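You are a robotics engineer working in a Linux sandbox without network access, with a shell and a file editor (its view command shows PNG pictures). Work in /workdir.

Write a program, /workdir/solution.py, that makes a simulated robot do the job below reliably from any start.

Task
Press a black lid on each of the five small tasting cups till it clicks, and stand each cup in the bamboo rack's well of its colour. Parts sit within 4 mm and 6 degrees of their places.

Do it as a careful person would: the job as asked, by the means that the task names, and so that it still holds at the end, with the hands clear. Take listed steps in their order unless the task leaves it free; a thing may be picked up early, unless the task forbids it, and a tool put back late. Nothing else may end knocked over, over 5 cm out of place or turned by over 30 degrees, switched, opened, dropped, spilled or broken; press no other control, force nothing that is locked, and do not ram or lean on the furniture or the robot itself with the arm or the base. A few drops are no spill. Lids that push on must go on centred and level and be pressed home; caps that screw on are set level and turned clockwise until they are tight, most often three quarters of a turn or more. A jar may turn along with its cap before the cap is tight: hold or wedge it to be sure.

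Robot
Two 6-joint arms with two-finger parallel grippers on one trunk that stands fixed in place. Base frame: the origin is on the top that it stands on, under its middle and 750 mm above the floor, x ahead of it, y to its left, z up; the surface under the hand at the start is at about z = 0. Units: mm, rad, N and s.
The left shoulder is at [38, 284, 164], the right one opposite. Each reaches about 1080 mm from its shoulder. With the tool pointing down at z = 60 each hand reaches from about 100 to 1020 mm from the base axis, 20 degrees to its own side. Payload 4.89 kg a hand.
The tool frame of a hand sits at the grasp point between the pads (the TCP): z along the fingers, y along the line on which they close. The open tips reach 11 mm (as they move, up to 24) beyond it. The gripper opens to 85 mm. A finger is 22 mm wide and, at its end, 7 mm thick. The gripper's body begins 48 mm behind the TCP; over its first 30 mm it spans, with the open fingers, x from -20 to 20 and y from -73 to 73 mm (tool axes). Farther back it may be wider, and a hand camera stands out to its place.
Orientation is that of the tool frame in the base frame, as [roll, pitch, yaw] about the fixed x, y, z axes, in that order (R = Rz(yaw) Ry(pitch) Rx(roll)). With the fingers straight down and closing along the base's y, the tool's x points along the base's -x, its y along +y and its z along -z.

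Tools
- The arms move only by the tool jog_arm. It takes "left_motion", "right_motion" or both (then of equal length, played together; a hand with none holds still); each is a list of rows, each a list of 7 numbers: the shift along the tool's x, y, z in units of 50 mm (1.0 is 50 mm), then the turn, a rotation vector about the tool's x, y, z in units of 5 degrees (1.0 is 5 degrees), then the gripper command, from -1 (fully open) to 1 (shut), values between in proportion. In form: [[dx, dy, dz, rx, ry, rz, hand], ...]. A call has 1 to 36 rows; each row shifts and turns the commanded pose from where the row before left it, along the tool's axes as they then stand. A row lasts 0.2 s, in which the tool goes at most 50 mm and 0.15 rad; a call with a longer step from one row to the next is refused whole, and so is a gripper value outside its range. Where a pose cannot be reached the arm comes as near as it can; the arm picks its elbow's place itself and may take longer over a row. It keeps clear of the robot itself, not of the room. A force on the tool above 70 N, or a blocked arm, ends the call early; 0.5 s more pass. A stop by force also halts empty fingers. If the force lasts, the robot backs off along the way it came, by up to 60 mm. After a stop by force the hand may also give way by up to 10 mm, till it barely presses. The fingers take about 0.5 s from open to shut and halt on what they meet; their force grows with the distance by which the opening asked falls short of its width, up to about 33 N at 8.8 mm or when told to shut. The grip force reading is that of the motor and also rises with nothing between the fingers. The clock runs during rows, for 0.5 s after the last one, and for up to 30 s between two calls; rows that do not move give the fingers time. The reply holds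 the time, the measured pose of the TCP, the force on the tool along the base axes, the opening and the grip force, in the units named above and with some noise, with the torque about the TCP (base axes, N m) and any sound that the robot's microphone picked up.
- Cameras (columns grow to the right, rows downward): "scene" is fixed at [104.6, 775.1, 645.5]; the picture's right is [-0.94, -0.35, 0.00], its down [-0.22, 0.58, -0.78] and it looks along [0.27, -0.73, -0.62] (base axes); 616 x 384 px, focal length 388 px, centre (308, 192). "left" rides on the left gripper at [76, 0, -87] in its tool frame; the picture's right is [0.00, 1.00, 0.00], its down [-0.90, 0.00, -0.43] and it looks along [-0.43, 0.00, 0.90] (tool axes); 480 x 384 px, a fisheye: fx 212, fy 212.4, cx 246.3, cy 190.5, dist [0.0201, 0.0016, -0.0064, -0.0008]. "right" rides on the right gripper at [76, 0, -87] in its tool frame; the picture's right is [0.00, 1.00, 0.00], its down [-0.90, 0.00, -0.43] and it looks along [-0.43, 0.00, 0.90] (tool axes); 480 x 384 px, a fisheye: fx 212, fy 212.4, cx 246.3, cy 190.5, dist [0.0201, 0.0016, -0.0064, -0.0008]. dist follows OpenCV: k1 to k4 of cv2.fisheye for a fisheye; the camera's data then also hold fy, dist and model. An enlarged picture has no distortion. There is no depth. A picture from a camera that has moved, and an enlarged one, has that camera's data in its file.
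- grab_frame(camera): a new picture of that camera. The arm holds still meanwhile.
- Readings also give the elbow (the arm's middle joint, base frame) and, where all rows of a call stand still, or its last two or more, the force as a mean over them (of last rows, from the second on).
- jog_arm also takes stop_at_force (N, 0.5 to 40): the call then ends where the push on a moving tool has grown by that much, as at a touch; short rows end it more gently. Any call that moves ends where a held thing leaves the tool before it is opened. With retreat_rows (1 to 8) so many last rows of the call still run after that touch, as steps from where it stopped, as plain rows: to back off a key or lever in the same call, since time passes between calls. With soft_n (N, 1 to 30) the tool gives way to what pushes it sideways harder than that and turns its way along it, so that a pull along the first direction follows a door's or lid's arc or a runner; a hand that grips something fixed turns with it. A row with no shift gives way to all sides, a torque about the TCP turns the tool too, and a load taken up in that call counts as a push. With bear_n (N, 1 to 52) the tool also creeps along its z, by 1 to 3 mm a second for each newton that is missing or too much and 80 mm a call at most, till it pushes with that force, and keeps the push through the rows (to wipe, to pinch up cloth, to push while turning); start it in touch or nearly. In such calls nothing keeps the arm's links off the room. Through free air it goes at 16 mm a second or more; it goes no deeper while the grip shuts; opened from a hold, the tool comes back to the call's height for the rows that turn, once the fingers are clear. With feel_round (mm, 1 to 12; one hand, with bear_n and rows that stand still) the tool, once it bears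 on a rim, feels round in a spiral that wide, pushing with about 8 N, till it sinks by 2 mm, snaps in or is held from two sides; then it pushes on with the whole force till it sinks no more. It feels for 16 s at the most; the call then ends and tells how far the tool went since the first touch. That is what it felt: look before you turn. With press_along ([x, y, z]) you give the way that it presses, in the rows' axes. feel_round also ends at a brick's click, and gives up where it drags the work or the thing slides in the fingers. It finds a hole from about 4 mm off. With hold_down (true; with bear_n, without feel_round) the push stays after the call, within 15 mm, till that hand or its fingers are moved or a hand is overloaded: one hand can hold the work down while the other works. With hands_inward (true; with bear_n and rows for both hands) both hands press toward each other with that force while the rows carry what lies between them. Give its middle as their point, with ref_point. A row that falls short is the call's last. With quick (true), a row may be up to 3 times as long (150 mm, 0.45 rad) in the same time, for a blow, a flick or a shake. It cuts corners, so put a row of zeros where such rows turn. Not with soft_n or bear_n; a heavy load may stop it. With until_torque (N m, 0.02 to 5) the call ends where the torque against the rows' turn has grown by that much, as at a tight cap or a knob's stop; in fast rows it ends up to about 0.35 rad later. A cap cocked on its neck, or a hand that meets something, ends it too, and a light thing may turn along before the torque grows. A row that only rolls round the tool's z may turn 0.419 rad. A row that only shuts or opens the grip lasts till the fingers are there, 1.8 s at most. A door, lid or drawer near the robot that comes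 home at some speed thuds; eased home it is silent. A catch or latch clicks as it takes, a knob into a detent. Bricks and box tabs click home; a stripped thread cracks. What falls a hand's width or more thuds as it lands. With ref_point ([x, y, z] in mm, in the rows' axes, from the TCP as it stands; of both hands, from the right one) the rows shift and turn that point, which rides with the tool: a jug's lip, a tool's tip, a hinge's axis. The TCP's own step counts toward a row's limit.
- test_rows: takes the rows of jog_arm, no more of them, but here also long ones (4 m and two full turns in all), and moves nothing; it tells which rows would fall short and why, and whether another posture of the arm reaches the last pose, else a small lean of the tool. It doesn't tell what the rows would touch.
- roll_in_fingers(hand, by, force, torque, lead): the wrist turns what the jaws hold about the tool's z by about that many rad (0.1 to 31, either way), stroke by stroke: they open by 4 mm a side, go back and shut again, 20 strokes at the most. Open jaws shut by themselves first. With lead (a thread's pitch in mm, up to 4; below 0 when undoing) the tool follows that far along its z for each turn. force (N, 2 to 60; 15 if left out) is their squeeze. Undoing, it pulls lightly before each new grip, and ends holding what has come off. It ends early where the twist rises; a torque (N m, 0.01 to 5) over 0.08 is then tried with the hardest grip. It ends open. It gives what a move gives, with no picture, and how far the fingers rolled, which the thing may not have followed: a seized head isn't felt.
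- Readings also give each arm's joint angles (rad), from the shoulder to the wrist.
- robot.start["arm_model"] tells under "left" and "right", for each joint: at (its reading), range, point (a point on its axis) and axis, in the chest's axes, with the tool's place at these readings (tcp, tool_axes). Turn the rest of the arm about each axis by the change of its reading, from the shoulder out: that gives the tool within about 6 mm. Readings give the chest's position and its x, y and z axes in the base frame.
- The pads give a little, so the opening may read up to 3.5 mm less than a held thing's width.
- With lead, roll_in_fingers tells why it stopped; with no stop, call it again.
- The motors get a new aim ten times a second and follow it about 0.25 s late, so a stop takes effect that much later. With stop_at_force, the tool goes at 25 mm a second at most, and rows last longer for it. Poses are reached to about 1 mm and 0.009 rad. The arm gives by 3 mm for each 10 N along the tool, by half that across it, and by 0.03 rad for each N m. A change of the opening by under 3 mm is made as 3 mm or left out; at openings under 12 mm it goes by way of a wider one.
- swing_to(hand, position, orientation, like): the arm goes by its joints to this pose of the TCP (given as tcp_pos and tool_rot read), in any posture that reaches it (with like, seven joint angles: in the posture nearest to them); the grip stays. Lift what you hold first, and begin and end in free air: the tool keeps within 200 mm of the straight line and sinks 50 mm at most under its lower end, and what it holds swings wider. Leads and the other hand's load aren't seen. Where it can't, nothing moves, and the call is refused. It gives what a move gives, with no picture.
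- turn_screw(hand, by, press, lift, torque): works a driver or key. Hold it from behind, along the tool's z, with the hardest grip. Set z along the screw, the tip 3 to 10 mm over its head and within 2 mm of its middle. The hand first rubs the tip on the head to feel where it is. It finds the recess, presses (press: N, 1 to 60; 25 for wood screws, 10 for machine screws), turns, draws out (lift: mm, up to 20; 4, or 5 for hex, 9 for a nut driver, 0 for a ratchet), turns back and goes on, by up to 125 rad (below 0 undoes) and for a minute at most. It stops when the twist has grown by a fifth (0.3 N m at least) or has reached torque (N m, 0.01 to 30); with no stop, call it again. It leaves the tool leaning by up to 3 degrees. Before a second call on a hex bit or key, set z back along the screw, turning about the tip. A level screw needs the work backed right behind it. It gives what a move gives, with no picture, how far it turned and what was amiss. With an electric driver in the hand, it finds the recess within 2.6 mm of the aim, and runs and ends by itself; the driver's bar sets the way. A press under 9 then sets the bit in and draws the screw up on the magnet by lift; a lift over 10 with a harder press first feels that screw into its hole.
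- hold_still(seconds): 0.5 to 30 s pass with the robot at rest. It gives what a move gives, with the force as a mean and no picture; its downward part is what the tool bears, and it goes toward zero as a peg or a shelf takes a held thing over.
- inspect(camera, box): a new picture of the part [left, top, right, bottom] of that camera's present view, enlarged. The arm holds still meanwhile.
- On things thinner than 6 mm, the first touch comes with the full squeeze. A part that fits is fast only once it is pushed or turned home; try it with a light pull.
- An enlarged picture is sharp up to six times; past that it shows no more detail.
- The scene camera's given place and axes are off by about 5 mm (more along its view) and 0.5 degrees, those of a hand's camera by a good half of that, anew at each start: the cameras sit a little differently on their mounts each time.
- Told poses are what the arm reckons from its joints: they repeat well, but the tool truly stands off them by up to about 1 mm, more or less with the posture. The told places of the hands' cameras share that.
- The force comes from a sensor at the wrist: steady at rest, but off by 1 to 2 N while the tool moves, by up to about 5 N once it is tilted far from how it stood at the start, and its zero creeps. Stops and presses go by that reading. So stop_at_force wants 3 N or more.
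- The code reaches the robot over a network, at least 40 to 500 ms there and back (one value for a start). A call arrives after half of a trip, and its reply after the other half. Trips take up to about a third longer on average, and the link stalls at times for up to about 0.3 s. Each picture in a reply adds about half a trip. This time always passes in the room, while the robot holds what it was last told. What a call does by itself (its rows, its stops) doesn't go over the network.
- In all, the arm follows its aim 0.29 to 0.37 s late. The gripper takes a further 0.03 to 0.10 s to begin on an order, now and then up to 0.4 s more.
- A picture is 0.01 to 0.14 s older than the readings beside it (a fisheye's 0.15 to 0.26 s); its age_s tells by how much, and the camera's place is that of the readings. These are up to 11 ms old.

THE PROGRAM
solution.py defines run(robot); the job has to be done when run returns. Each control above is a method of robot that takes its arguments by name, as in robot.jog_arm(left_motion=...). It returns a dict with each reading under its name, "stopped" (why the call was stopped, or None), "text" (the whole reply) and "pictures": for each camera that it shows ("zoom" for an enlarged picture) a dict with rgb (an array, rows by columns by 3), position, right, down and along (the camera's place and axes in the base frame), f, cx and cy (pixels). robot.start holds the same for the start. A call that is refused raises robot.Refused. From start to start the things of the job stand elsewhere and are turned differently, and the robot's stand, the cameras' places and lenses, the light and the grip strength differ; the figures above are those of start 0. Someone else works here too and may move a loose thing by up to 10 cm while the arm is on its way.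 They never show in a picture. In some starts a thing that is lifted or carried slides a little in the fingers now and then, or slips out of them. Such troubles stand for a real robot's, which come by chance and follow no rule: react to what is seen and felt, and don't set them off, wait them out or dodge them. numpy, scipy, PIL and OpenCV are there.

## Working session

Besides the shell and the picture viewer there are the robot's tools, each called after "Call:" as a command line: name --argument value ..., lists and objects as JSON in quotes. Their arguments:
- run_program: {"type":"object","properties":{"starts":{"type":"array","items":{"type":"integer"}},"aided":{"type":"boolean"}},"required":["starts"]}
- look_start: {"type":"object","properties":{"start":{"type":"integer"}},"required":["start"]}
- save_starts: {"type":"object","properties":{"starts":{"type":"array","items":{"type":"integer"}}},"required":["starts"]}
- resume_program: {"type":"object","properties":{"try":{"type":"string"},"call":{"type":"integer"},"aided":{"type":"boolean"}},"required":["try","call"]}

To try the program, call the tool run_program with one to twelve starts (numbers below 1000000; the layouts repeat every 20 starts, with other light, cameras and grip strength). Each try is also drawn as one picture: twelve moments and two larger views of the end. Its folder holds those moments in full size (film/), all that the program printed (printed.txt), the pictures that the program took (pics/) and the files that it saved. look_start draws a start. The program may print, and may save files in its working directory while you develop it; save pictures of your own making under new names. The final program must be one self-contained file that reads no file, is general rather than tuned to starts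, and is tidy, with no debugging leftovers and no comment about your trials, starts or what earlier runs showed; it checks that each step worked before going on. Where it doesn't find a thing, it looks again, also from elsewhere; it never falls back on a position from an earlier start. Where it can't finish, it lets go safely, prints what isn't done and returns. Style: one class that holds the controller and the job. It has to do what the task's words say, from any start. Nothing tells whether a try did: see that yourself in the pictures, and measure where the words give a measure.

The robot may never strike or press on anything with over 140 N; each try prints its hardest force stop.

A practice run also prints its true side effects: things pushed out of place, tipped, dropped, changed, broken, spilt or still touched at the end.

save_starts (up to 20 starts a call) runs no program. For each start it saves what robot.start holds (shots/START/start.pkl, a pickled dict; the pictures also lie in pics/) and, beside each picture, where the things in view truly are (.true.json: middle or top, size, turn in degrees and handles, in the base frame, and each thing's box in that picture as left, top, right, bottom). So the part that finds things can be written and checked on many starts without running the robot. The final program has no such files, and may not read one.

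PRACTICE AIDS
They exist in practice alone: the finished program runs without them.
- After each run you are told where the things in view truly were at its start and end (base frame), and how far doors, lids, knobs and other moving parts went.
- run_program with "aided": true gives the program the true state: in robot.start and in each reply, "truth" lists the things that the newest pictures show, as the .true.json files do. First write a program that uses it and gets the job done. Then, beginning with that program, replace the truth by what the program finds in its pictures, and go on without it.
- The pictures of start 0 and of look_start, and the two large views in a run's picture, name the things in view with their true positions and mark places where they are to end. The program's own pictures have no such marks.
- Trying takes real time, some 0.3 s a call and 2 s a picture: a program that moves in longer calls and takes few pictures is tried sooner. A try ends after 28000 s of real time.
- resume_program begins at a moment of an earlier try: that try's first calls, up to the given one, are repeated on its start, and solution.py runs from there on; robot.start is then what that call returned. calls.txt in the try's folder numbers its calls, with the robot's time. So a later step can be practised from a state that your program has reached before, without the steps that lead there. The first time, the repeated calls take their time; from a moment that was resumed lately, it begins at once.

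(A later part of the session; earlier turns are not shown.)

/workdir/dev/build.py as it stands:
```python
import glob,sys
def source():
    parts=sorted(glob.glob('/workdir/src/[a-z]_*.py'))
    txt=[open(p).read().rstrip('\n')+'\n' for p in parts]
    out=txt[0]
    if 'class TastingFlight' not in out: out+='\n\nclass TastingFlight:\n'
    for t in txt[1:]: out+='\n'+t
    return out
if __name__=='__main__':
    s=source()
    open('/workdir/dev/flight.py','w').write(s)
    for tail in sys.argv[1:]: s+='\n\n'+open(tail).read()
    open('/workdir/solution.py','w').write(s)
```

```bash
cd /workdir; cat src/f_job.py; cat dev/tail.py
```

```text
    # ------------------------------------------------------------------ handling things

    def look(self, hand, thing, cover=None):
        """The thing as a close picture shows it now; cover is a held thing that may hide part of it."""
        for reach in (6.0, 14.0):
            view = self.zoom(hand, self.middle(thing), 50.0 + reach)
            if cover:
                self.hide(view, self.surface(cover))
            level = thing.resting and abs(thing.axis[2]) > 0.9
            seen = self.fit_thing([view], thing, reach, (8.0, 8.0, 0.4 if thing.resting else 2.0), 0.4 if level else 3.0)
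            if not level:
                seen = self.fit_thing([view], seen, 2.0, (8.0, 8.0, 0.4 if thing.resting else 2.0), 3.0)
            if seen.quality > GOOD_FIT and self.has_shade([view], seen):
                return seen
        raise Setback("a thing is not where it was")

    def holds(self, hand):
        return self.reading[hand + "_finger_force"] > 1.0 and self.reading[hand + "_opening"] > 30.0

    def is_rigid(self, hand):
        """Whether the fingers are on a lid, rather than on a paper wall that gives and slides."""
        return self.reading[hand + "_finger_force"] > 10.0

    def look_in_hand(self, hand):
        """Measures how the held thing sits in the fingers now, and returns it in the base frame."""
        if not self.holds(hand):
            raise Setback("a thing has left the fingers")
        position, turn = self.pose(hand)
        thing = changed(self.held, foot=position + turn.apply(self.held.foot), axis=turn.apply(self.held.axis))
        view = self.zoom(hand, self.middle(thing), 55.0)
        seen = self.fit_thing([view], thing, 3.0, (2.0, 2.0, 1.0), 2.0)
        if seen.quality < (SURE_FIT if self.is_rigid(hand) else GOOD_FIT):
            pads, fits = position + turn.apply([0.0, 0.0, 14.0]), []
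            for angle, slide in product(range(-24, 25, 6), (-5.0, 0.0, 5.0, 10.0)):
                twist = Rotation.from_rotvec(turn.apply([0.0, angle, 0.0]), degrees=True)
                guess = changed(thing, foot=pads + twist.apply(thing.foot - pads) - slide * UP, axis=twist.apply(thing.axis))
                fits.append(self.fit_thing([view], guess, 10.0, (6.0,) * 3, 6.0))
            best = self.fit_thing([view], max(fits, key=lambda fit: fit.quality), 2.0, (3.0,) * 3, 4.0)
            seen = best if best.quality > seen.quality + 0.08 else seen
        if seen.quality < GOOD_FIT:
            raise Setback("the held thing is not to be made out")
        self.held = changed(seen, foot=turn.inv().apply(seen.foot - position), axis=turn.inv().apply(seen.axis))
        return seen

    def forget(self, thing):
        self.lids = [lid for lid in self.lids if lid is not thing]
        self.cups = {colour: cup for colour, cup in self.cups.items() if cup is not thing}

    def pick(self, thing):
        """Takes a thing up and returns the hand that holds it."""
        hand = self.take_turn(self.middle(thing))
        options = self.grasps(thing)
        for margin in (14.0, 8.0):
            plan = self.choose(hand, options, options[0].width + margin, thing)
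            if plan:
                break
        else:
            raise Setback("there is no room to take a thing")
        self.asked[hand] = plan.width + margin
        self.travel(hand, [*plan.position[:2], self.safe_height(hand, plan.turn) + 8.0], plan.turn)
        seen = thing
        for _ in range(4):
            before, seen = seen, self.look(hand, seen)
            plan = self.grasp(seen, *yaw_and_tilt(plan.turn))
            above = np.array([*plan.position[:2], self.surface(seen)[:, 2].max() + 30.0])
            if before is not thing and np.linalg.norm(before.foot - seen.foot) < 2.0:
                break
            self.move(hand, [(np.array([*above[:2], self.pose(hand)[0][2]]), plan.turn), (above, plan.turn)], 25.0)
        self.settle(hand, above, plan.turn, 0.7)
        self.move(hand, [(plan.position, plan.turn)], 5.0, stop_at_force=TOUCH + 1.0)
        if self.pose(hand)[0][2] > plan.position[2] + 3.0:
            raise Setback("the fingers met something on their way down")
        self.grip(hand, plan.width - 4.5)
        width = self.reading[hand + "_opening"]
        if not self.holds(hand) or width > plan.width + 5.0:
            raise Setback("the fingers did not close on the thing")
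        position, turn = self.pose(hand)
        foot, axis = turn.inv().apply([seen.foot - position, seen.axis])
        self.forget(thing)
        self.held = changed(seen, foot=foot * [1, 0, 1], axis=unit(axis * [1, 0, 1]), width=width, hand=hand)
        if self.shift(hand, 24.0 * UP, 8.0):
            raise Setback("a thing slipped as it was lifted")
        return hand

    def lower(self, hand, foot, entry, tolerance, lean=0.0):
        """Sets the held thing down with its foot at a place; entry is the height from which it may touch."""
        yaw, over = yaw_and_tilt(self.pose(hand)[1])[0], np.array([*foot[:2], entry + 5.0])
        for _ in range(3):
            plan = self.posed(over, yaw, lean)
            level = max(self.pose(hand)[0][2], plan.position[2])
            if self.move(hand, [(np.array([*plan.position[:2], level]), plan.turn), (plan.position, plan.turn)], 25.0):
                raise Setback("the arm was stopped over the place")
            self.look_in_hand(hand)
            plan = self.posed(over, yaw, lean)
            self.settle(hand, plan.position, plan.turn, 0.6)
            clicks = self.clicks
            rigid = self.is_rigid(hand)
            touched = self.shift(hand, (foot[2] - over[2] - 2.0 - 3.0 * rigid) * UP, 2.0, stop_at_force=TOUCH)
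            seen = self.look_in_hand(hand)
            miss = seen.foot - foot
            if self.clicks > clicks or (touched or not rigid) and max(abs(miss[2]), np.linalg.norm(miss[:2])) < tolerance:
                return seen
            self.shift(hand, (over[2] - seen.foot[2]) * UP, 8.0)
        raise Setback("a thing does not come to rest where it should")

    def let_go(self, hand):
        """Opens the fingers and takes them straight up."""
        self.grip(hand, self.reading[hand + "_opening"] + 12.0)
        self.held = None
        position, turn = self.pose(hand)
        self.move(hand, [(np.array([*position[:2], max(position[2], self.safe_height(hand, turn) + 8.0)]), turn)], 20.0)

    def hover(self, hand, plan):
        """Carries the held thing to beside a place, so that the camera sees both."""
        aside = plan.turn.apply([-55.0, 0.0, 0.0]) * [1, 1, 0]
        self.travel(hand, [*(plan.position + aside)[:2], self.safe_height(hand, plan.turn)], plan.turn)
        return self.look_in_hand(hand)

    def keep(self, thing):
        if thing.colour is None:
            self.lids.append(thing)
        else:
            self.cups[thing.colour] = thing

    def put_down(self, hand):
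        """Stands the held thing on a free spot of the board; a cup that the wrist cannot right is laid there."""
        self.look_in_hand(hand)
        can_stand = TILTS[0] < self.slant(self.held.axis) < TILTS[1]
        for standing in [True] * int(can_stand) + [False] * (self.held.colour is not None):
            options = []
            for rank, spot in enumerate(self.free_spots(self.pose(hand)[0])):
                for option in self.ways_to_stand(spot) if standing else self.ways_to_lay(spot):
                    option.cost += rank
                    options.append(option)
            plan = self.choose(hand, options, self.held.width + 12.0, None)
            if plan:
                self.travel(hand, [*plan.position[:2], self.safe_height(hand, plan.turn)], plan.turn)
                self.look_in_hand(hand)
                thing = self.lower(hand, plan.foot, plan.foot[2] + 4.0, 6.0, plan.lean)
                self.let_go(hand)
                self.keep(self.at_rest(self.look(hand, self.at_rest(thing))))
                return
        raise Setback("there is no room to put a thing down")

    def put_lid_on(self, lid, cup):
        hand = self.pick(lid)
        plan = self.choose(hand, self.ways_to_stand(cup.foot + (LID_SEAT + 2.0) * UP), LID_WIDTH + 12.0, cup)
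        if not plan:
            raise Setback("there is no room to put a lid on")
        cup = self.look(hand, cup, self.hover(hand, plan))
        self.keep(cup)
        clicks = self.clicks
        self.lower(hand, cup.foot + (LID_SEAT + 2.0) * UP, cup.foot[2] + CUP_HEIGHT, 2.2)
        if self.clicks > clicks:
            self.clicked.add(cup.colour)
        self.let_go(hand)
        self.keep(changed(cup, lidded=True))
        self.press(self.cups[cup.colour], hand)

    def press(self, cup, hand):
        """Presses on the middle of a cup's lid with the shut fingers, harder and harder till it clicks."""
        top = cup.foot + (LID_SEAT + LID_HEIGHT + fingertip(0.0)) * UP
        now = yaw_and_tilt(self.pose(hand)[1])[0]
        plan = self.choose(hand, [Record(position=top, turn=facing(yaw), cost=0.03 * abs(yaw - now))
                                  for yaw in range(-150, 151, 15)], 0.0, cup)
        if not plan:
            raise Setback("there is no room to press a lid")
        self.asked[hand] = 0.0
        self.travel(hand, top + 45.0 * UP, plan.turn)
        seen = self.look(hand, changed(cup, foot=cup.foot + 1.5 * UP))
        top[:2] = (seen.foot + LID_SEAT * seen.axis)[:2]
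        self.move(hand, [(top + 10.0 * UP, plan.turn)])
        self.settle(hand, top + 10.0 * UP, plan.turn, 0.7)
        idle, clicks = self.reading[hand + "_contact_force"][2], self.clicks
        if not self.shift(hand, -16.0 * UP, 2.0, stop_at_force=TOUCH):
            raise Setback("there is no lid under the fingers")
        if np.linalg.norm(self.look(hand, seen).foot - seen.foot) > 4.0:
            raise Setback("the fingers are not on the lid's middle")
        most = 15.0 if cup.colour in self.clicked else HARDEST_PRESS
        while self.clicks == clicks and abs(self.reading[hand + "_contact_force"][2] - idle) < most:
            if self.shift(hand, -2.5 * UP) or self.pose(hand)[0][2] < top[2] - 8.0:
                break
        self.shift(hand, 60.0 * UP, 15.0)
        if self.clicks > clicks:
            self.clicked.add(cup.colour)
        if cup.colour not in self.clicked:
            raise Setback("a lid did not click")
        self.keep(self.look(hand, changed(cup, foot=np.array([*top[:2], cup.foot[2]]))))

    def put_in_well(self, cup):
        hand = self.pick(cup)
        plan = self.choose(hand, self.ways_to_stand(self.well(cup.colour)), LID_WIDTH + 12.0, None)
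        if not plan:
            raise Setback("there is no room at a well")
        held = self.hover(hand, plan)
        view = self.zoom(hand, self.laid(self.rack, np.array([-15.0, WELL_YS[cup.colour], RACK_TOP])), 90.0)
        for thing in [held, *self.things()]:
            self.hide(view, self.surface(thing))
        rack, quality = self.fit_flat([view], self.rack_contour(), self.rack, 5.0)
        if quality < GOOD_FIT:
            raise Setback("the rack is not where it was")
        self.rack = rack
        self.lower(hand, self.well(cup.colour), RACK_TOP, 3.0)
        self.let_go(hand)
        self.keep(self.look(hand, changed(cup, foot=self.well(cup.colour), axis=UP, resting=True)))

    # ------------------------------------------------------------------ the job

    def is_home(self, cup):
        return np.linalg.norm(cup.foot - self.well(cup.colour)) < 4.0 and cup.axis[2] > np.cos(np.radians(5.0))

    def step(self):
        """Does the next thing that the job needs; False if nothing is left that can be done."""
        self.clicked -= {colour for colour, cup in self.cups.items() if not cup.lidded}
        unready = [cup for colour, cup in self.cups.items() if colour not in self.clicked]
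        for cup in unready:
            if cup.axis[2] < 0.99 or not self.good_for_pressing(cup.foot)[0]:
                self.put_down(self.pick(cup))
                return True
        for cup in unready:
            if cup.lidded:
                self.press(cup, self.take_turn(cup.foot))
                return True
        if unready and self.lids:
            lid, cup = min(product(self.lids, unready), key=lambda pair: np.linalg.norm(pair[0].foot - pair[1].foot))
            self.put_lid_on(lid, cup)
            return True
        if len(self.clicked) < len(WELL_YS) and self.surveys < ROUNDS - 2:
            return False
        for colour, cup in self.cups.items():
            if colour in self.clicked and not self.is_home(cup):
                if cup.axis[2] < 0.9:
                    self.put_down(self.pick(cup))
                else:
                    self.put_in_well(cup)
                return True
        return False

    def undone(self):
        """What is still missing, in words."""
        faults = []
        for colour in range(len(WELL_YS)):
            cup = self.cups.get(colour)
            name = f"the cup for well {colour + 1} from the left"
            if cup is None:
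                faults.append(f"{name} was not found")
            elif not (cup.lidded and colour in self.clicked):
                faults.append(f"{name} has no lid pressed on")
            elif not self.is_home(cup):
                faults.append(f"{name} is not in its well")
        return faults

    def recover(self):
        """Puts down whatever is still held, and takes the hands up."""
        if self.held:
            hand = self.held.hand
            try:
                self.look_in_hand(hand)
                self.put_down(hand)
            except Setback:
                pass
            if self.held:
                if self.reading[hand + "_opening"] > self.asked[hand] + 1.5:
                    self.shift(hand, (20.0 - self.pose(hand)[0][2]) * UP, 5.0, stop_at_force=TOUCH)
                self.let_go(hand)
        for hand in SIDES:
            if self.pose(hand)[0][2] < 200.0:
                if self.asked[hand] > 0.0:
                    self.grip(hand, max(self.asked[hand], self.reading[hand + "_opening"] + 8.0))
                self.shift(hand, (200.0 - self.pose(hand)[0][2]) * UP, 20.0)

    def run(self):
        misses = 0
        for _ in range(ROUNDS):
            try:
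                for hand in SIDES:
                    self.asked[hand] = 85.0
                    self.rest(hand)
                self.survey()
                if not self.undone():
                    break
                misses = 0 if self.all_found() else misses + 1
                if misses in (1, 2):
                    raise Setback("not all cups and lids are found")
                for _ in range(30):
                    if not self.step():
                        break
            except Setback as setback:
                print("Looking again:", setback)
                self.recover()
        for hand in SIDES:
            self.rest(hand)
        print("Not done: " + "; ".join(self.undone()) if self.undone() else "All five cups are lidded and in their wells.")


def run(robot):
    TastingFlight(robot).run()
# ---- development wrapper
import pickle, time, sys, traceback
ROUNDS = 8
np.set_printoptions(suppress=True, linewidth=200, precision=1)
class Dev(TastingFlight):
    LOG = None
    def log(s, *a):
        print('%6.1f' % s.reading['time'], *a, file=s.LOG); s.LOG.flush()
    def d(s, t):
        if t is None: return 'None'
        return '%s%s %s ax%s q%.2f' % ('lid' if t.colour is None else 'GYRBP'[t.colour], '+' * t.lidded, t.foot.round(1), (np.degrees(t.axis[:2]).round(1) if t.axis[2] > .9 else (t.axis * 100).round()), getattr(t, 'quality', 0))
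    def tr(s, t):
        if t is None: return ''
        best = None
        for u in s.truth:
            if ('sip lid' if t.colour is None else 'tasting cup') in u['name']:
                e = s.middle(t) - u['centre']
                if best is None or np.linalg.norm(e) < np.linalg.norm(best[0]): best = (e, u['tilt'])
        return '' if best is None else 'err%s t%s' % (best[0].round(1), best[1])
    def picture(s, hand, box):
        reply = s.robot.inspect(camera=hand, box=[int(edge) for edge in box])
        p = reply['pictures']['zoom']; s.truth = reply.get('truth', [])
        v = s.make_view(hand, p, s.pose(hand), s.reading[hand + '_opening']); v.n = s.n; s.n += 1
        pickle.dump(dict(p, rgb=cv2.imencode('.jpg', p['rgb'][..., ::-1], [1, 97])[1], hand=hand, n=v.n, truth=s.truth, mount=s.mounts[hand], time=s.reading['time'], tool={k: x for k, x in s.reading.items() if k.startswith(hand)}), s.PICS); s.PICS.flush()
        return v
    def fit_thing(s, views, thing, *a):
        r = super().fit_thing(views, thing, *a); s.fits.append(r)
        pickle.dump(dict(fit=[v.n for v in views], guess=vars(thing), args=a, out=vars(r), by=sys._getframe(1).f_code.co_name), s.PICS)
        return r
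    def move(s, hand, poses, step=40.0, **o):
        r = super().move(hand, poses, step, **o); q = s.reading
        if r or q.get('heard') or o or sys._getframe(2).f_code.co_name in ('grip', 'press'):
            s.log('     mv', hand[0], sys._getframe(2).f_code.co_name, q[hand + '_tcp_pos'], 'F', q[hand + '_contact_force'], 'op', q[hand + '_opening'], 'ask', round(s.asked[hand], 1), q[hand + '_finger_force'], (q['stopped'] or '')[:60 if 'force on' in (q['stopped'] or '') or 'held thing' in (q['stopped'] or '') else 300], q.get('heard') or '')
        
        return r
    def choose(s, hand, options, opening, spared):
        r = super().choose(hand, options, opening, spared)
        s.log('   choose', hand, r and (r.position.round(1), np.round(yaw_and_tilt(r.turn)), 'room %.1f' % s.clearance(r.position + r.turn.apply(gripper_points(opening)), spared)))
        return r
    def fit_mount(s, *a):
        r = super().fit_mount(*a); s.log('mount', r); return r
def wrap(name, show):
    def f(s, *a, **k):
        s.fits = []
        if not show: s.log(name, *[s.d(x) if isinstance(x, Record) else x for x in a])
        try: r = getattr(TastingFlight, name)(s, *a, **k)
        except Setback as e:
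            if not hasattr(e, 'seen'): e.seen = 1; s.log('!!', name, e, 'pic', s.n - 1, [s.d(x) for x in s.fits[-3:]]); s.EV.append('%.0fs:%s' % (s.reading['time'], name))
            raise
        if show: s.log('  ', name, 'p%d' % (s.n - 1), s.d(r), s.tr(r), np.round([x.quality * 100 for x in s.fits[-8:]]).astype(int), s.d(s.held) if name == 'look_in_hand' else '')
        return r
    setattr(Dev, name, f)
for n in ('look', 'look_in_hand', 'examine'): wrap(n, True)
for n in ('survey', 'pick', 'put_down', 'put_lid_on', 'press', 'put_in_well', 'recover', 'lower'): wrap(n, False)
def make(robot):
    s = Dev(robot); s.LOG = open('log.txt', 'w'); s.PICS = open('views.pkl', 'wb'); s.n = 0; s.EV = []; s.fits = []; s.truth = []
    return s
def run(robot):
    s = make(robot); s.run()
```

```bash
cd /workdir; python3 dev/build.py dev/tail.py; cat dev/sum.py; cat dev/rv.py
```

```text
import sys,glob,re
for d in sorted(glob.glob(f'/workdir/runs/{sys.argv[1]}*')):
    out=[]
    for l in open(d+'/log.txt'):
        w=l.split(); t=w[0].split('.')[0]
        if w[1]=='!!' or w[1]=='##': out.append('\n   '+t+' '+' '.join(w[1:])[:170]+'\n   ')
        elif w[1]=='survey': out.append('S@'+t)
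        elif w[1] in('put_down','recover','flip','lay_down'): out.append(w[1])
        elif w[1]=='put_lid_on': out.append('L'+re.findall(r' ([GYRBP])\+? ',l)[0])
        elif w[1]=='put_in_well': out.append('W'+w[2][0])
        elif w[1]=='mv' and 'snap' in w[-1]: out.append('snap%.0f'%float(l.split('F [')[1].split(']')[0].split(',')[2]))
        elif w[1]=='mv' and ('thud' in l or 'left the tool' in l): out.append('<%s %s %s>'%(t,w[3],'thud' if 'thud' in l else 'left'))
    print(d.split('/')[-1],' '.join(out))
import sys,pickle,glob; sys.path.insert(0,'/workdir/dev')
from off import *
def stream(run):
    f=open(glob.glob(f'/workdir/runs/{run}*/views.pkl')[0] if '_' not in run else f'/workdir/runs/{run}/views.pkl','rb'); P={}; Fs=[]
    while True:
        try: d=pickle.load(f)
        except Exception: break
        if 'fit' in d: Fs.append(d)
        elif 'rgb' in d: P[d['n']]=d
    return P,Fs
def view(F,p,mount=True):
    p=dict(p); 
    if p['rgb'].ndim<3: p['rgb']=np.ascontiguousarray(cv2.imdecode(p['rgb'],1)[...,::-1])
    if mount: F.mounts[p['hand']]=p['mount']
    return toview(F,p)
def outline(F,v,t,col,im=None,up=2):
    fr=frame_of(t.axis); return draw(v,t.foot+F.edges(t,fr@(v.position-t.foot))[0]@fr,col,im,up)
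def showfits(run,ns,cols=2,size=640,crop=None,which=-1):
    P,Fs=stream(run); F=blank(); ims=[]
    for n in ns:
        v=view(F,P[n]); im=cv2.resize(v.rgb,None,fx=2,fy=2,interpolation=cv2.INTER_CUBIC)
        im=(255*(im/255.)**0.6*np.where(cv2.resize(v.free,None,fx=2,fy=2)[...,None]>0,1,.8)).astype(np.uint8)
        fs=[f for f in Fs if n in f['fit']]
        if fs:
            f=max(fs,key=lambda f:f['out']['quality']) if which is None else fs[which]
            im=outline(F,v,Record(**f['guess']),(255,0,0),im); im=outline(F,v,Record(**f['out']),(0,255,0),im)
        if crop: im=im[crop[1]:crop[3],crop[0]:crop[2]]
        ims.append(np.ascontiguousarray(im))
    mont(ims,'/workdir/pics/a.png',cols,size)
def err(F,t,truth):
    best=None
    for u in truth:
        if ('sip lid' if t.colour is None else 'tasting cup') in u['name']:
            e=F.middle(t)-u['centre']
            if best is None or np.linalg.norm(e)<np.linalg.norm(best[0]): best=(e,u['tilt'])
    return best
def desc(t): return '%s%s %s ax%s q%.2f' % ('lid' if t.colour is None else 'GYRBP'[t.colour], '+' * t.lidded, t.foot.round(1), (np.degrees(t.axis[:2]).round(1) if t.axis[2] > .9 else (t.axis * 100).round()), getattr(t, 'quality', 0))
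if __name__=='__main__':
    showfits(sys.argv[1],eval(sys.argv[2]),int(sys.argv[3]),int(sys.argv[4]),which=eval(sys.argv[5]) if len(sys.argv)>5 else -1)
```

Call:
run_program --starts '[14,19]' --aided true

```text
start 14: the program ran to its end; ended at 709 s after 451 calls; force stops 0; side effects: none; picture: runs/016_start14/film.png
truly, at the start (base frame, mm): green tasting cup middle [325.0, -51.0, 44.0], turned 147.0 degrees; yellow tasting cup middle [256.0, -203.0, 44.0], turned 67.0 degrees; red tasting cup middle [285.0, 164.0, 44.0], turned -86.0 degrees; blue tasting cup middle [299.0, 97.0, 44.0], turned 86.0 degrees; purple tasting cup middle [182.0, 54.0, 22.0], turned -96.0 degrees; small sip lid middle [408.0, 244.0, 20.0], turned -90.0 degrees; small sip lid middle [527.0, 316.0, 20.0], turned -24.0 degrees; small sip lid middle [225.0, -45.0, 20.0], turned -104.0 degrees; small sip lid middle [515.0, -322.0, 20.0], turned 156.0 degrees; small sip lid middle [274.0, 261.0, 20.0], turned -33.0 degrees; sip flap middle [778.0, -343.0, 162.0], turned to 0.0 degrees (shut 0.0, open 184.0); cup lid middle [793.0, -320.0, 153.0], turned -34.0 degrees; paper cup middle [793.0, -320.0, 75.0], turned -34.0 degrees; tasting flight leaflet middle [670.0, -15.0, 133.0], turned -89.0 degrees; sip flap middle [797.0, 365.0, 162.0], turned to 0.0 degrees (shut 0.0, open 184.0); cup lid middle [843.0, 201.0, 153.0], turned 10.0 degrees
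truly, at the end (base frame, mm): green tasting cup middle [468.0, 127.0, 50.0], turned 148.0 degrees; yellow tasting cup middle [467.0, 50.0, 50.0], turned 7.0 degrees; red tasting cup middle [467.0, -26.0, 50.0], turned 3.0 degrees; blue tasting cup middle [467.0, -102.0, 50.0], turned 41.0 degrees; purple tasting cup middle [466.0, -178.0, 50.0], turned -120.0 degrees; small sip lid middle [467.0, -102.0, 84.0], turned 165.0 degrees; small sip lid middle [467.0, 50.0, 84.0], turned -99.0 degrees; small sip lid middle [468.0, 127.0, 84.0], turned -103.0 degrees; small sip lid middle [466.0, -178.0, 84.0], turned -159.0 degrees; small sip lid middle [467.0, -26.0, 84.0], turned 57.0 degrees; sip flap middle [778.0, -343.0, 162.0], turned to 0.0 degrees (shut 0.0, open 184.0); sip flap middle [797.0, 365.0, 162.0], turned to 0.0 degrees (shut 0.0, open 184.0); cup lid middle [793.0, -320.0, 153.0], turned -34.0 degrees; cup lid middle [812.0, 389.0, 153.0], turned -32.0 degrees; water jug middle [565.0, -660.0, 95.0], turned -90.0 degrees; paper cup middle [290.0, -570.0, 75.0], turned -105.0 degrees
truly, parts that move: sip flap turns from 0 (shut) to 184 (open) degrees: 0 at the start, 0 to 0 on the way, 0 at the end; sip flap turns from 0 (shut) to 184 (open) degrees: 0 at the start, 0 to 0 on the way, 0 at the end; sip flap turns from 0 (shut) to 184 (open) degrees: 0 at the start, 0 to 0 on the way, 0 at the end; sip flap turns from 0 (shut) to 184 (open) degrees: 0 at the start, 0 to 0 on the way, 0 at the end
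All five cups are lidded and in their wells.

start 19: the program ran to its end; ended at 806 s after 589 calls; force stops 0; side effects: none; picture: runs/016_start19/film.png
truly, at the start (base frame, mm): green tasting cup middle [283.0, -70.0, 44.0], turned -98.0 degrees; yellow tasting cup middle [133.0, -18.0, 22.0], turned -31.0 degrees; red tasting cup middle [179.0, 237.0, 44.0], turned 91.0 degrees; blue tasting cup middle [206.0, -227.0, 44.0], turned 175.0 degrees; purple tasting cup middle [187.0, 119.0, 44.0], turned -7.0 degrees; small sip lid middle [368.0, 263.0, 20.0], turned -5.0 degrees; small sip lid middle [461.0, 258.0, 20.0], turned -176.0 degrees; small sip lid middle [310.0, -268.0, 20.0], turned -171.0 degrees; small sip lid middle [433.0, -337.0, 20.0], turned 0.0 degrees; small sip lid middle [195.0, 323.0, 20.0], turned 37.0 degrees; cup lid middle [774.0, -279.0, 153.0], turned -2.0 degrees; tasting flight leaflet middle [612.0, 6.0, 133.0], turned -90.0 degrees; sip flap middle [783.0, 215.0, 162.0], turned to 0.0 degrees (shut 0.0, open 184.0); cup lid middle [797.0, -128.0, 153.0], turned 5.0 degrees; sip flap middle [773.0, -307.0, 162.0], turned to 0.0 degrees (shut 0.0, open 184.0); cup lid middle [782.0, 243.0, 153.0], turned 1.0 degrees
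truly, at the end (base frame, mm): green tasting cup middle [417.0, 126.0, 50.0], turned -98.0 degrees; yellow tasting cup middle [416.0, 50.0, 50.0], turned 61.0 degrees; red tasting cup middle [418.0, -26.0, 50.0], turned 121.0 degrees; blue tasting cup middle [418.0, -102.0, 50.0], turned 140.0 degrees; purple tasting cup middle [417.0, -177.0, 50.0], turned -52.0 degrees; small sip lid middle [417.0, -177.0, 84.0], turned -79.0 degrees; small sip lid middle [416.0, 50.0, 84.0], turned -101.0 degrees; small sip lid middle [418.0, -102.0, 84.0], turned -141.0 degrees; small sip lid middle [417.0, 126.0, 84.0], turned -29.0 degrees; small sip lid middle [418.0, -26.0, 84.0], turned 90.0 degrees; cup lid middle [776.0, 406.0, 153.0], turned -38.0 degrees; sip flap middle [773.0, -307.0, 162.0], turned to 0.0 degrees (shut 0.0, open 184.0); cup lid middle [774.0, -279.0, 153.0], turned -2.0 degrees; cup lid middle [782.0, 243.0, 153.0], turned 1.0 degrees; sip flap middle [783.0, 215.0, 162.0], turned to 0.0 degrees (shut 0.0, open 184.0); water jug middle [515.0, -660.0, 95.0], turned -90.0 degrees
truly, parts that move: sip flap turns from 0 (shut) to 184 (open) degrees: 0 at the start, 0 to 0 on the way, 0 at the end; sip flap turns from 0 (shut) to 184 (open) degrees: 0 at the start, 0 to 0 on the way, 0 at the end; sip flap turns from 0 (shut) to 184 (open) degrees: 0 at the start, 0 to 0 on the way, 0 at the end; sip flap turns from 0 (shut) to 184 (open) degrees: 0 at the start, 0 to 0 on the way, 0 at the end
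Looking again: a thing is not where it was
All five cups are lidded and in their wells.
```

```bash
cd /workdir; python3 dev/sum.py 016; grep -v ' mv ' runs/016_start19/log.txt | cut -c1-190 | head -120
```

```text
016_start14 S@7 put_down put_down LR snap17 LG snap9 LB snap18 LP snap16 LY snap22 WG WY WR WB WP S@644
016_start19 S@7 put_down put_down put_down put_down put_down LB snap21 LR 
   342 !! look a thing is not where it was pic 86 ['lid [199.1 319.4 12.3] ax[-0.2 0.3] q0.13', 'lid [194.6 314.4 12.2] ax[-0.2 0.3] q0.12']
    recover S@349 LR snap17 LP snap24 LY snap11 LG snap25 WG WR WB WP WY S@743
   7.7 survey
  40.6 mount (array([407.6, -26.7,   0. ]), array([ 0.9, -2.2, -1.4, -0.2, -0.2, -0.1]), np.float32(0.9849246))
  59.6 mount (array([408.6, -25.4,  -0.1]), array([ 0.8, -0.1,  6. ,  0. , -0.2, -0.3]), np.float32(0.92258066))
  70.8    examine p21 G [283.  -70.8  12. ] ax[0. 0.] q0.83 err[-0.  -0.8  0. ] t0 [16 17 18 16  4  5  4  6] 
  76.8    examine p23 Y [162.8 -17.2  18.4] ax[-99.  -5.  12.] q0.76 err[-1.9 -0.8  0.3] t83 [15 16 17 16 18 17 22 13] 
  87.1    examine p25 R [178.8 237.5  12. ] ax[0. 0.] q0.84 err[-0.2  0.5  0. ] t0 [12 16 15 16  8  9  9  8] 
  97.7    examine p27 B [ 205.3 -227.6   12. ] ax[0. 0.] q0.87 err[-0.7 -0.6  0. ] t0 [17 17 14 19 14 19 16 22] 
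 108.6    examine p29 P [187.2 119.4  12. ] ax[0. 0.] q0.80 err[0.2 0.4 0. ] t0 [20 18 19 17 11 13 18  7] 
 119.2    examine p31 lid [ 432.3 -337.6   12. ] ax[0. 0.] q0.78 err[-0.7 -0.6 -0.5] t0 [38 40 40 39 12 13 11 15] 
 124.3    examine p33 lid [ 309.4 -268.9   12. ] ax[0. 0.] q0.80 err[-0.6 -0.9 -0.5] t0 [36 42 40 43 12 15 16 13] 
 132.9    examine p35 lid [368.  263.3  12. ] ax[0. 0.] q0.86 err[ 0.   0.3 -0.5] t0 [40 41 40 43 12 14 15 12] 
 138.0    examine p37 lid [461.2 258.5  12. ] ax[0. 0.] q0.85 err[ 0.2  0.5 -0.5] t0 [43 41 42 40 14 16 15 17] 
 143.0    examine p39 lid [195.4 323.7  12. ] ax[0. 0.] q0.76 err[ 0.4  0.7 -0.5] t0 [31 31 24 39 13 13  7 20] 
 143.0 pick Y [162.8 -17.2  18.4] ax[-99.  -5.  12.] q0.76
 146.9    choose right (array([134.6, -18.6,  33.1]), array([ 3., 18.]), 'room 10.6')
 151.4    look p40 Y [163.8 -17.   17.2] ax[-99.  -5.  15.] q0.75 err[-0.8 -0.6 -0.1] t83 [72 75] 
 153.4    look p41 Y [163.4 -17.1  18.2] ax[-99.  -5.  14.] q0.84 err[-1.2 -0.7  0.8] t83 [76 84] 
 161.4 put_down right
 161.4    look_in_hand p42 Y [163.8 -16.   39.4] ax[-99.  -5.  14.] q0.69 err[-0.8  0.3 -1. ] t83 [69] Y [-33.    1.1   8.5] ax[99. -1. 16.] q0.69
 161.4    choose right (array([279. ,  50.2,  47.9]), array([-0., 16.]), 'room 22.1')
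 164.4    look_in_hand p43 Y [310.5  51.5 135.9] ax[-100.   -1.    8.] q0.65 err[ 1.6  1.  -2.5] t84 [65] Y [-34.5   0.9   8.5] ax[98. -1. 21.] q0.65
 164.4 lower right [308.2  51.3  30.4] 34.411731112946526 6.0 83.0
 166.6    look_in_hand p44 Y [308.1  51.   38.1] ax[-99.  -1.  12.] q0.66 err[ 1.3  0.6 -3.9] t82 [66] Y [-35.6   0.4   9.7] ax[98. -1. 21.] q0.66
 173.0    look_in_hand p45 Y [308.9  51.2  28.3] ax[-99.  -1.  12.] q0.68 err[ 1.1 -0.1 -4.7] t82 [68] Y [-35.6   0.8   9.7] ax[98. -1. 21.] q0.68
 176.7    look p46 Y [305.4  47.   29.8] ax[-99.  -3.  13.] q0.84 err[-0.3 -0.8  0. ] t84 [84 84] 
 176.7 pick R [178.8 237.5  12. ] ax[0. 0.] q0.84
 182.4    choose left (array([180.1, 236.7,  80.9]), array([-30.,  12.]), 'room 28.4')
 186.1    look p47 R [178.4 237.8  11.8] ax[ 0.2 -0.2] q0.94 err[-0.5  0.7 -0.2] t0 [94] 
 188.0    look p48 R [178.2 237.8  11.8] ax[ 0.3 -0.2] q0.83 err[-0.7  0.7 -0.2] t0 [83] 
 194.0 put_down left
 194.0    look_in_hand p49 R [179.  238.2  35.8] ax[-0.6  0.1] q0.59 err[-0.4  0.3 -0.2] t1 [59] R [-13.5  -0.3  67.9] ax[ 22.   0. -98.] q0.59
 194.0    choose left (array([247.7, 212. ,  81.2]), array([15., 13.]), 'room 43.6')
 197.4    look_in_hand p50 R [248.1 210.7 106.1] ax[-0.5  1.2] q0.73 err[-0.2  0.4  0.1] t1 [73] R [-14.   -1.2  67.6] ax[ 22.   2. -98.] q0.73
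 197.4 lower left [246.3 211.3  12. ] 16.0 6.0 0.0
 199.6    look_in_hand p51 R [245.8 210.6  18.9] ax[0.2 1.4] q0.76 err[ 0.9  0.4 -2.1] t2 [76] R [-14.8  -1.2  69.6] ax[ 22.   2. -98.] q0.76
 203.2    look_in_hand p52 R [247.5 210.9  10.3] ax[-0.6  1.3] q0.81 err[ 1.2  0.6 -2.7] t1 [81] R [-15.4  -1.   69.7] ax[ 22.   2. -98.] q0.81
 206.5    look p53 R [246.2 211.1  12.1] ax[-0.2 -0.1] q0.91 err[0.1 0.  0.1] t0 [91] 
 206.5 pick B [ 205.3 -227.6   12. ] ax[0. 0.] q0.87
 210.2    choose right (array([ 205.7, -227. ,   81. ]), array([60.,  6.]), 'room 41.1')
 213.9    look p54 B [ 205.6 -227.7   12.5] ax[-0.1 -0.1] q0.92 err[-0.5 -0.8  0.5] t0 [92] 
 215.7    look p55 B [ 205.2 -227.8   12.5] ax[-0.1 -0.1] q0.88 err[-0.8 -0.9  0.5] t0 [88] 
 222.6 put_down right
 222.6    look_in_hand p56 B [ 205.7 -226.9   35.3] ax[-0.1 -0.6] q0.75 err[-0.4 -0.3 -0.7] t0 [75] B [-7.8 -0.1 69.7] ax[ 12.  -0. -99.] q0.75
 222.6    choose right (array([ 227. , -198.5,   82.2]), array([15.,  7.]), 'room 44.2')
 226.0    look_in_hand p57 B [ 226.9 -198.8  106.2] ax[ 0.2 -0.2] q0.74 err[-0.  -1.   0.2] t1 [74] B [-7.4 -1.  69.4] ax[ 11.  -0. -99.] q0.74
 226.0 lower right [ 226.7 -198.7   12. ] 16.0 6.0 0.0
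 228.2    look_in_hand p58 B [ 226.7 -198.8   18.7] ax[0.3 0.3] q0.84 err[-0.1 -0.7 -2.3] t1 [84] B [-8.1 -0.6 71.2] ax[ 11.  -0. -99.] q0.84
 232.0    look_in_hand p59 B [ 227.3 -198.    10.2] ax[-0.  -0.1] q0.85 err[ 0.3 -0.1 -1.8] t0 [85] B [-8.4 -0.5 71.4] ax[ 11.   0. -99.] q0.85
 235.8    look p60 B [ 226.4 -198.4   12.2] ax[-0.1  0. ] q0.92 err[-0.6 -0.4  0.2] t0 [92] 
 235.8 pick P [187.2 119.4  12. ] ax[0. 0.] q0.80
 239.4    choose left (array([187.2, 119.4,  81.1]), array([-0., -0.]), 'room 24.4')
 243.5    look p61 P [187.  119.2  11.4] ax[-0.2  0.1] q0.90 err[-0.1  0.3 -0.6] t0 [90] 
 245.3    look p62 P [187.  119.2  11.6] ax[-0.3  0.2] q0.89 err[-0.2  0.3 -0.4] t0 [89] 
 252.2 put_down left
 252.2    look_in_hand p63 P [188.  120.2  34.6] ax[-0.4  0.2] q0.86 err[ 0.8  0.3 -2.4] t0 [86] P [-1.7 -0.1 70.5] ax[   1.    1. -100.] q0.86
 252.2    choose left (array([205.5, 121.4,  82.5]), array([-0.,  1.]), 'room 24.2')
 254.4    look_in_hand p64 P [206.7 120.8 104.6] ax[-0.1  0.8] q0.81 err[ 0.6  0.3 -2.4] t1 [81] P [-1.4 -0.2 70.9] ax[   1.    1. -100.] q0.81
 254.4 lower left [206.4 121.3  12. ] 16.0 6.0 0.0
 256.7    look_in_hand p65 P [205.9 121.7  21.3] ax[0.1 0.2] q0.80 err[ 1.   0.9 -1.7] t1 [80] P [-1.5 -0.2 70.8] ax[   1.    1. -100.] q0.80
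 259.1    look_in_hand p66 P [206.2 121.3  10.2] ax[-0.   0.2] q0.86 err[ 1.2  0.4 -1.8] t1 [86] P [-1.5 -0.3 71. ] ax[   1.    1. -100.] q0.86
 262.6    look p67 P [204.6 121.1  11.7] ax[-0.3  0.2] q0.90 err[-0.6  0.2 -0.3] t0 [90] 
 262.6 pick Y [305.5  47.   30.4] ax[-99.  -3.  12.] q0.84
 262.6    choose left (array([270.2,  46.1,  45.1]), array([  2., -18.]), 'room 8.6')
 264.7    look p68 Y [305.6  48.6  30.1] ax[-99.  -2.  12.] q0.73 err[-1.2  0.8  0. ] t83 [72 73] 
 266.6    look p69 Y [305.5  48.6  30.2] ax[-99.  -2.  12.] q0.77 err[-1.3  0.8  0. ] t83 [80 77] 
 274.6 put_down left
 274.6    look_in_hand p70 Y [304.9  51.3  54. ] ax[-99.  -5.  13.] q0.57 err[-1.8  1.6  1.1] t84 [57] Y [-29.    2.4  25.4] ax[ 90.  -2. -43.] q0.57
 274.6    choose left (array([285.6,  47. ,  49. ]), array([45., 65.]), 'room 22.3')
 279.4    look_in_hand p71 Y [279.3  42.1 113.8] ax[ 1.3 -0.7] q0.56 err[1.  2.7 1.8] t1 [56] Y [-29.4   1.7  23.9] ax[ 90.  -2. -43.] q0.56
 279.4 lower left [276.5  41.3  12. ] 16.0 6.0 0.0
 281.6    look_in_hand p72 Y [276.1  39.6  18.9] ax[ 0.4 -0.2] q0.59 err[ 0.3  1.5 -0.1] t1 [59] Y [-30.7   0.4  25.7] ax[ 90.  -1. -43.] q0.59
 286.3    look_in_hand p73 Y [276.   41.6  11.9] ax[0.9 0.2] q0.63 err[ 0.5  1.7 -1.1] t0 [63] Y [-30.5   0.7  26.4] ax[ 90.  -1. -44.] q0.63
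 290.1    look p74 Y [276.6  40.5  12.3] ax[0.1 0.2] q0.95 err[ 0.6 -0.4  0.3] t0 [95] 
 290.1 put_lid_on lid [ 309.4 -268.9   12. ] ax[0. 0.] q0.80 B [ 226.4 -198.4   12. ] ax[0. 0.] q0.92
 290.1 pick lid [ 309.4 -268.9   12. ] ax[0. 0.] q0.80
 294.1    choose right (array([ 309.4, -268.9,   33.4]), array([15., -0.]), 'room 19.1')
 297.4    look p75 lid [ 309.3 -268.8   12. ] ax[ 0.1 -0. ] q0.86 err[-0.7 -0.8 -0.5] t0 [86] 
 299.6    look p76 lid [ 309.3 -268.9   12. ] ax[-0. -0.] q0.77 err[-0.7 -0.9 -0.5] t0 [77] 
 306.8    choose right (array([ 225.9, -198.6,   93.2]), array([30., -0.]), 'room 67.8')
 309.3    look_in_hand p77 lid [ 274.3 -171.3  117.3] ax[-0.3 -0.5] q0.75 err[-0.8 -0.3 -0.2] t1 [75] lid [-0.4 -0.4 21.3] ax[   1.   -1. -100.] q0.75
 309.3    look p78 B [ 226.1 -198.3   11.9] ax[ 0.1 -0. ] q0.98 err[-0.8 -0.3 -0.1] t0 [98] 
 309.3 lower right [ 226.1 -198.3   71.9] 75.86566124635026 2.2
 311.7    look_in_hand p79 lid [ 226.6 -198.9   80.9] ax[-0.1 -0.7] q0.72 err[-0.4 -1.  -0.6] t1 [72] lid [-0.5 -0.4 21.1] ax[   1.   -1. -100.] q0.72
 315.3    look_in_hand p80 lid [ 226.6 -197.7   71.5] ax[-0.3 -0.7] q0.75 err[-0.5 -0.8  0. ] t1 [75] lid [-0.6 -0.3 20.8] ax[   3.   -1. -100.] q0.75
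 318.6 press B+ [ 226.1 -198.3   11.9] ax[ 0.1 -0. ] q0.98 right
 318.6    choose right (array([ 226.1, -198.3,  109.2]), array([30., -0.]), 'room 81.2')
 320.2    look p81 B+ [ 226.1 -198.4   13.6] ax[0.3 0.2] q0.88 err[-0.8 -0.3  1.6] t0 [88] 
 324.9    look p82 B+ [ 226.2 -198.6   13.8] ax[0.3 0.2] q0.79 err[-0.7 -0.4  1.8] t0 [79] 
 332.3    look p83 B+ [ 227.7 -198.1   12.2] ax[0.1 0. ] q0.86 err[-0.3 -1.1  0.2] t0 [86] 
 332.3 put_lid_on lid [195.4 323.7  12. ] ax[0. 0.] q0.76 R [246.1 211.   12. ] ax[0. 0.] q0.91
 332.3 pick lid [195.4 323.7  12. ] ax[0. 0.] q0.76
 336.1    choose left (array([197.2, 322.6,  36.2]), array([-30.,  24.]), 'room 15.1')
 339.8    look p84 lid [195.3 323.3  12.2] ax[-0.1  0.3] q0.83 err[ 0.3  0.4 -0.3] t0 [83] 
 342.1 !! look a thing is not where it was pic 86 ['lid [199.1 319.4  12.3] ax[-0.2  0.3] q0.13', 'lid [194.6 314.4  12.2] ax[-0.2  0.3] q0.12']
 342.1 recover
 349.7 survey
 374.9    examine p100 G [282.4 -70.7  12. ] ax[0. 0.] q0.82 err[-0.6 -0.7  0. ] t0 [73 82 82 81 32 33 32 34] 
 384.0    examine p102 R [246.4 211.1  12. ] ax[0. 0.] q0.88 err[0.4 0.1 0. ] t0 [83 88 91 84 30 31 32 29] 
 393.1    examine p104 B+ [ 227.6 -198.    12. ] ax[0. 0.] q0.75 err[-0.4 -1.   0. ] t0 [75 75 84 65 45 55 52 58] 
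 402.5    examine p106 P [205.2 121.5  12. ] ax[0. 0.] q0.79 err[0.2 0.5 0. ] t0 [80 79 79 79 31 36 36 35] 
 407.3    examine p108 Y [276.7  41.1  12. ] ax[0. 0.] q0.84 err[0.7 0.1 0. ] t0 [70 84 84 85 29 32 31 33] 
 416.0    examine p110 lid [ 432.3 -337.8   12. ] ax[0. 0.] q0.77 err[-0.7 -0.8 -0.5] t0 [78 78 77 86 69] 
 424.0    examine p112 lid [368.3 263.3  12. ] ax[0. 0.] q0.83 err[ 0.3  0.3 -0.5] t0 [83 84 83 85 81] 
 428.6    examine p114 lid [461.3 258.4  12. ] ax[0. 0.] q0.84 err[ 0.3  0.4 -0.5] t0 [79 78 84 83 85] 
 433.2    examine p116 None  [ 8  7 11 10 12] 
 437.6    examine p118 lid [241.7 285.7  12. ] ax[0. 0.] q0.86 err[ 0.7  0.7 -0.5] t0 [41 43 42 45 13 16 11 21] 
 437.6 put_lid_on lid [241.7 285.7  12. ] ax[0. 0.] q0.86 R [246.4 211.1  12. ] ax[0. 0.] q0.88
 437.6 pick lid [241.7 285.7  12. ] ax[0. 0.] q0.86
 437.6    choose left (array([241.8, 285.2,  35.3]), array([-75.,  12.]), 'room 17.7')
 442.0    look p119 lid [241.8 286.1  12.1] ax[0.1 0.1] q0.85 err[ 0.8  1.1 -0.4] t0 [85] 
 444.2    look p120 lid [241.4 286.4  11.9] ax[0.2 0.1] q0.85 err[ 0.5  1.4 -0.6] t0 [85] 
 450.1    choose left (array([247.4, 211.1,  95.3]), array([-0., 12.]), 'room 28.3')
 454.3    look_in_hand p121 lid [301.4 212.  118.4] ax[-0.2  0.6] q0.78 err[ 0.4  0.1 -0.1] t1 [78] lid [-4.4  0.4 22.1] ax[ 21.   1. -98.] q0.78
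 454.3    look p122 R [246.2 211.2  11.6] ax[-0.1  0. ] q0.95 err[ 0.2  0.2 -0.4] t0 [95] 
 454.3 lower left [246.2 211.2  71.6] 75.56033655802084 2.2
 456.7    look_in_hand p123 lid [245.3 211.1  81.2] ax[0.  0.8] q0.82 err[ 0.3  0.2 -0.3] t1 [82] lid [-4.4  0.3 22.2] ax[ 22.   1. -98.] q0.82
 460.2    look_in_hand p124 lid [246.6 210.9  71.4] ax[0.4 0.9] q0.85 err[-0.3  0.  -0.1] t1 [85] lid [-4.3  0.3 22.6] ax[ 21.   2. -98.] q0.85
 463.5 press R+ [246.2 211.2  11.6] ax[-0.1  0. ] q0.95 left
 463.5    choose left (array([246.2, 211.2, 108.9]), array([15., -0.]), 'room 45.6')
 465.5    look p125 R+ [246.3 210.4  13.5] ax[0.3 0.1] q0.88 err[0.5 0.4 1.5] t0 [88] 
```

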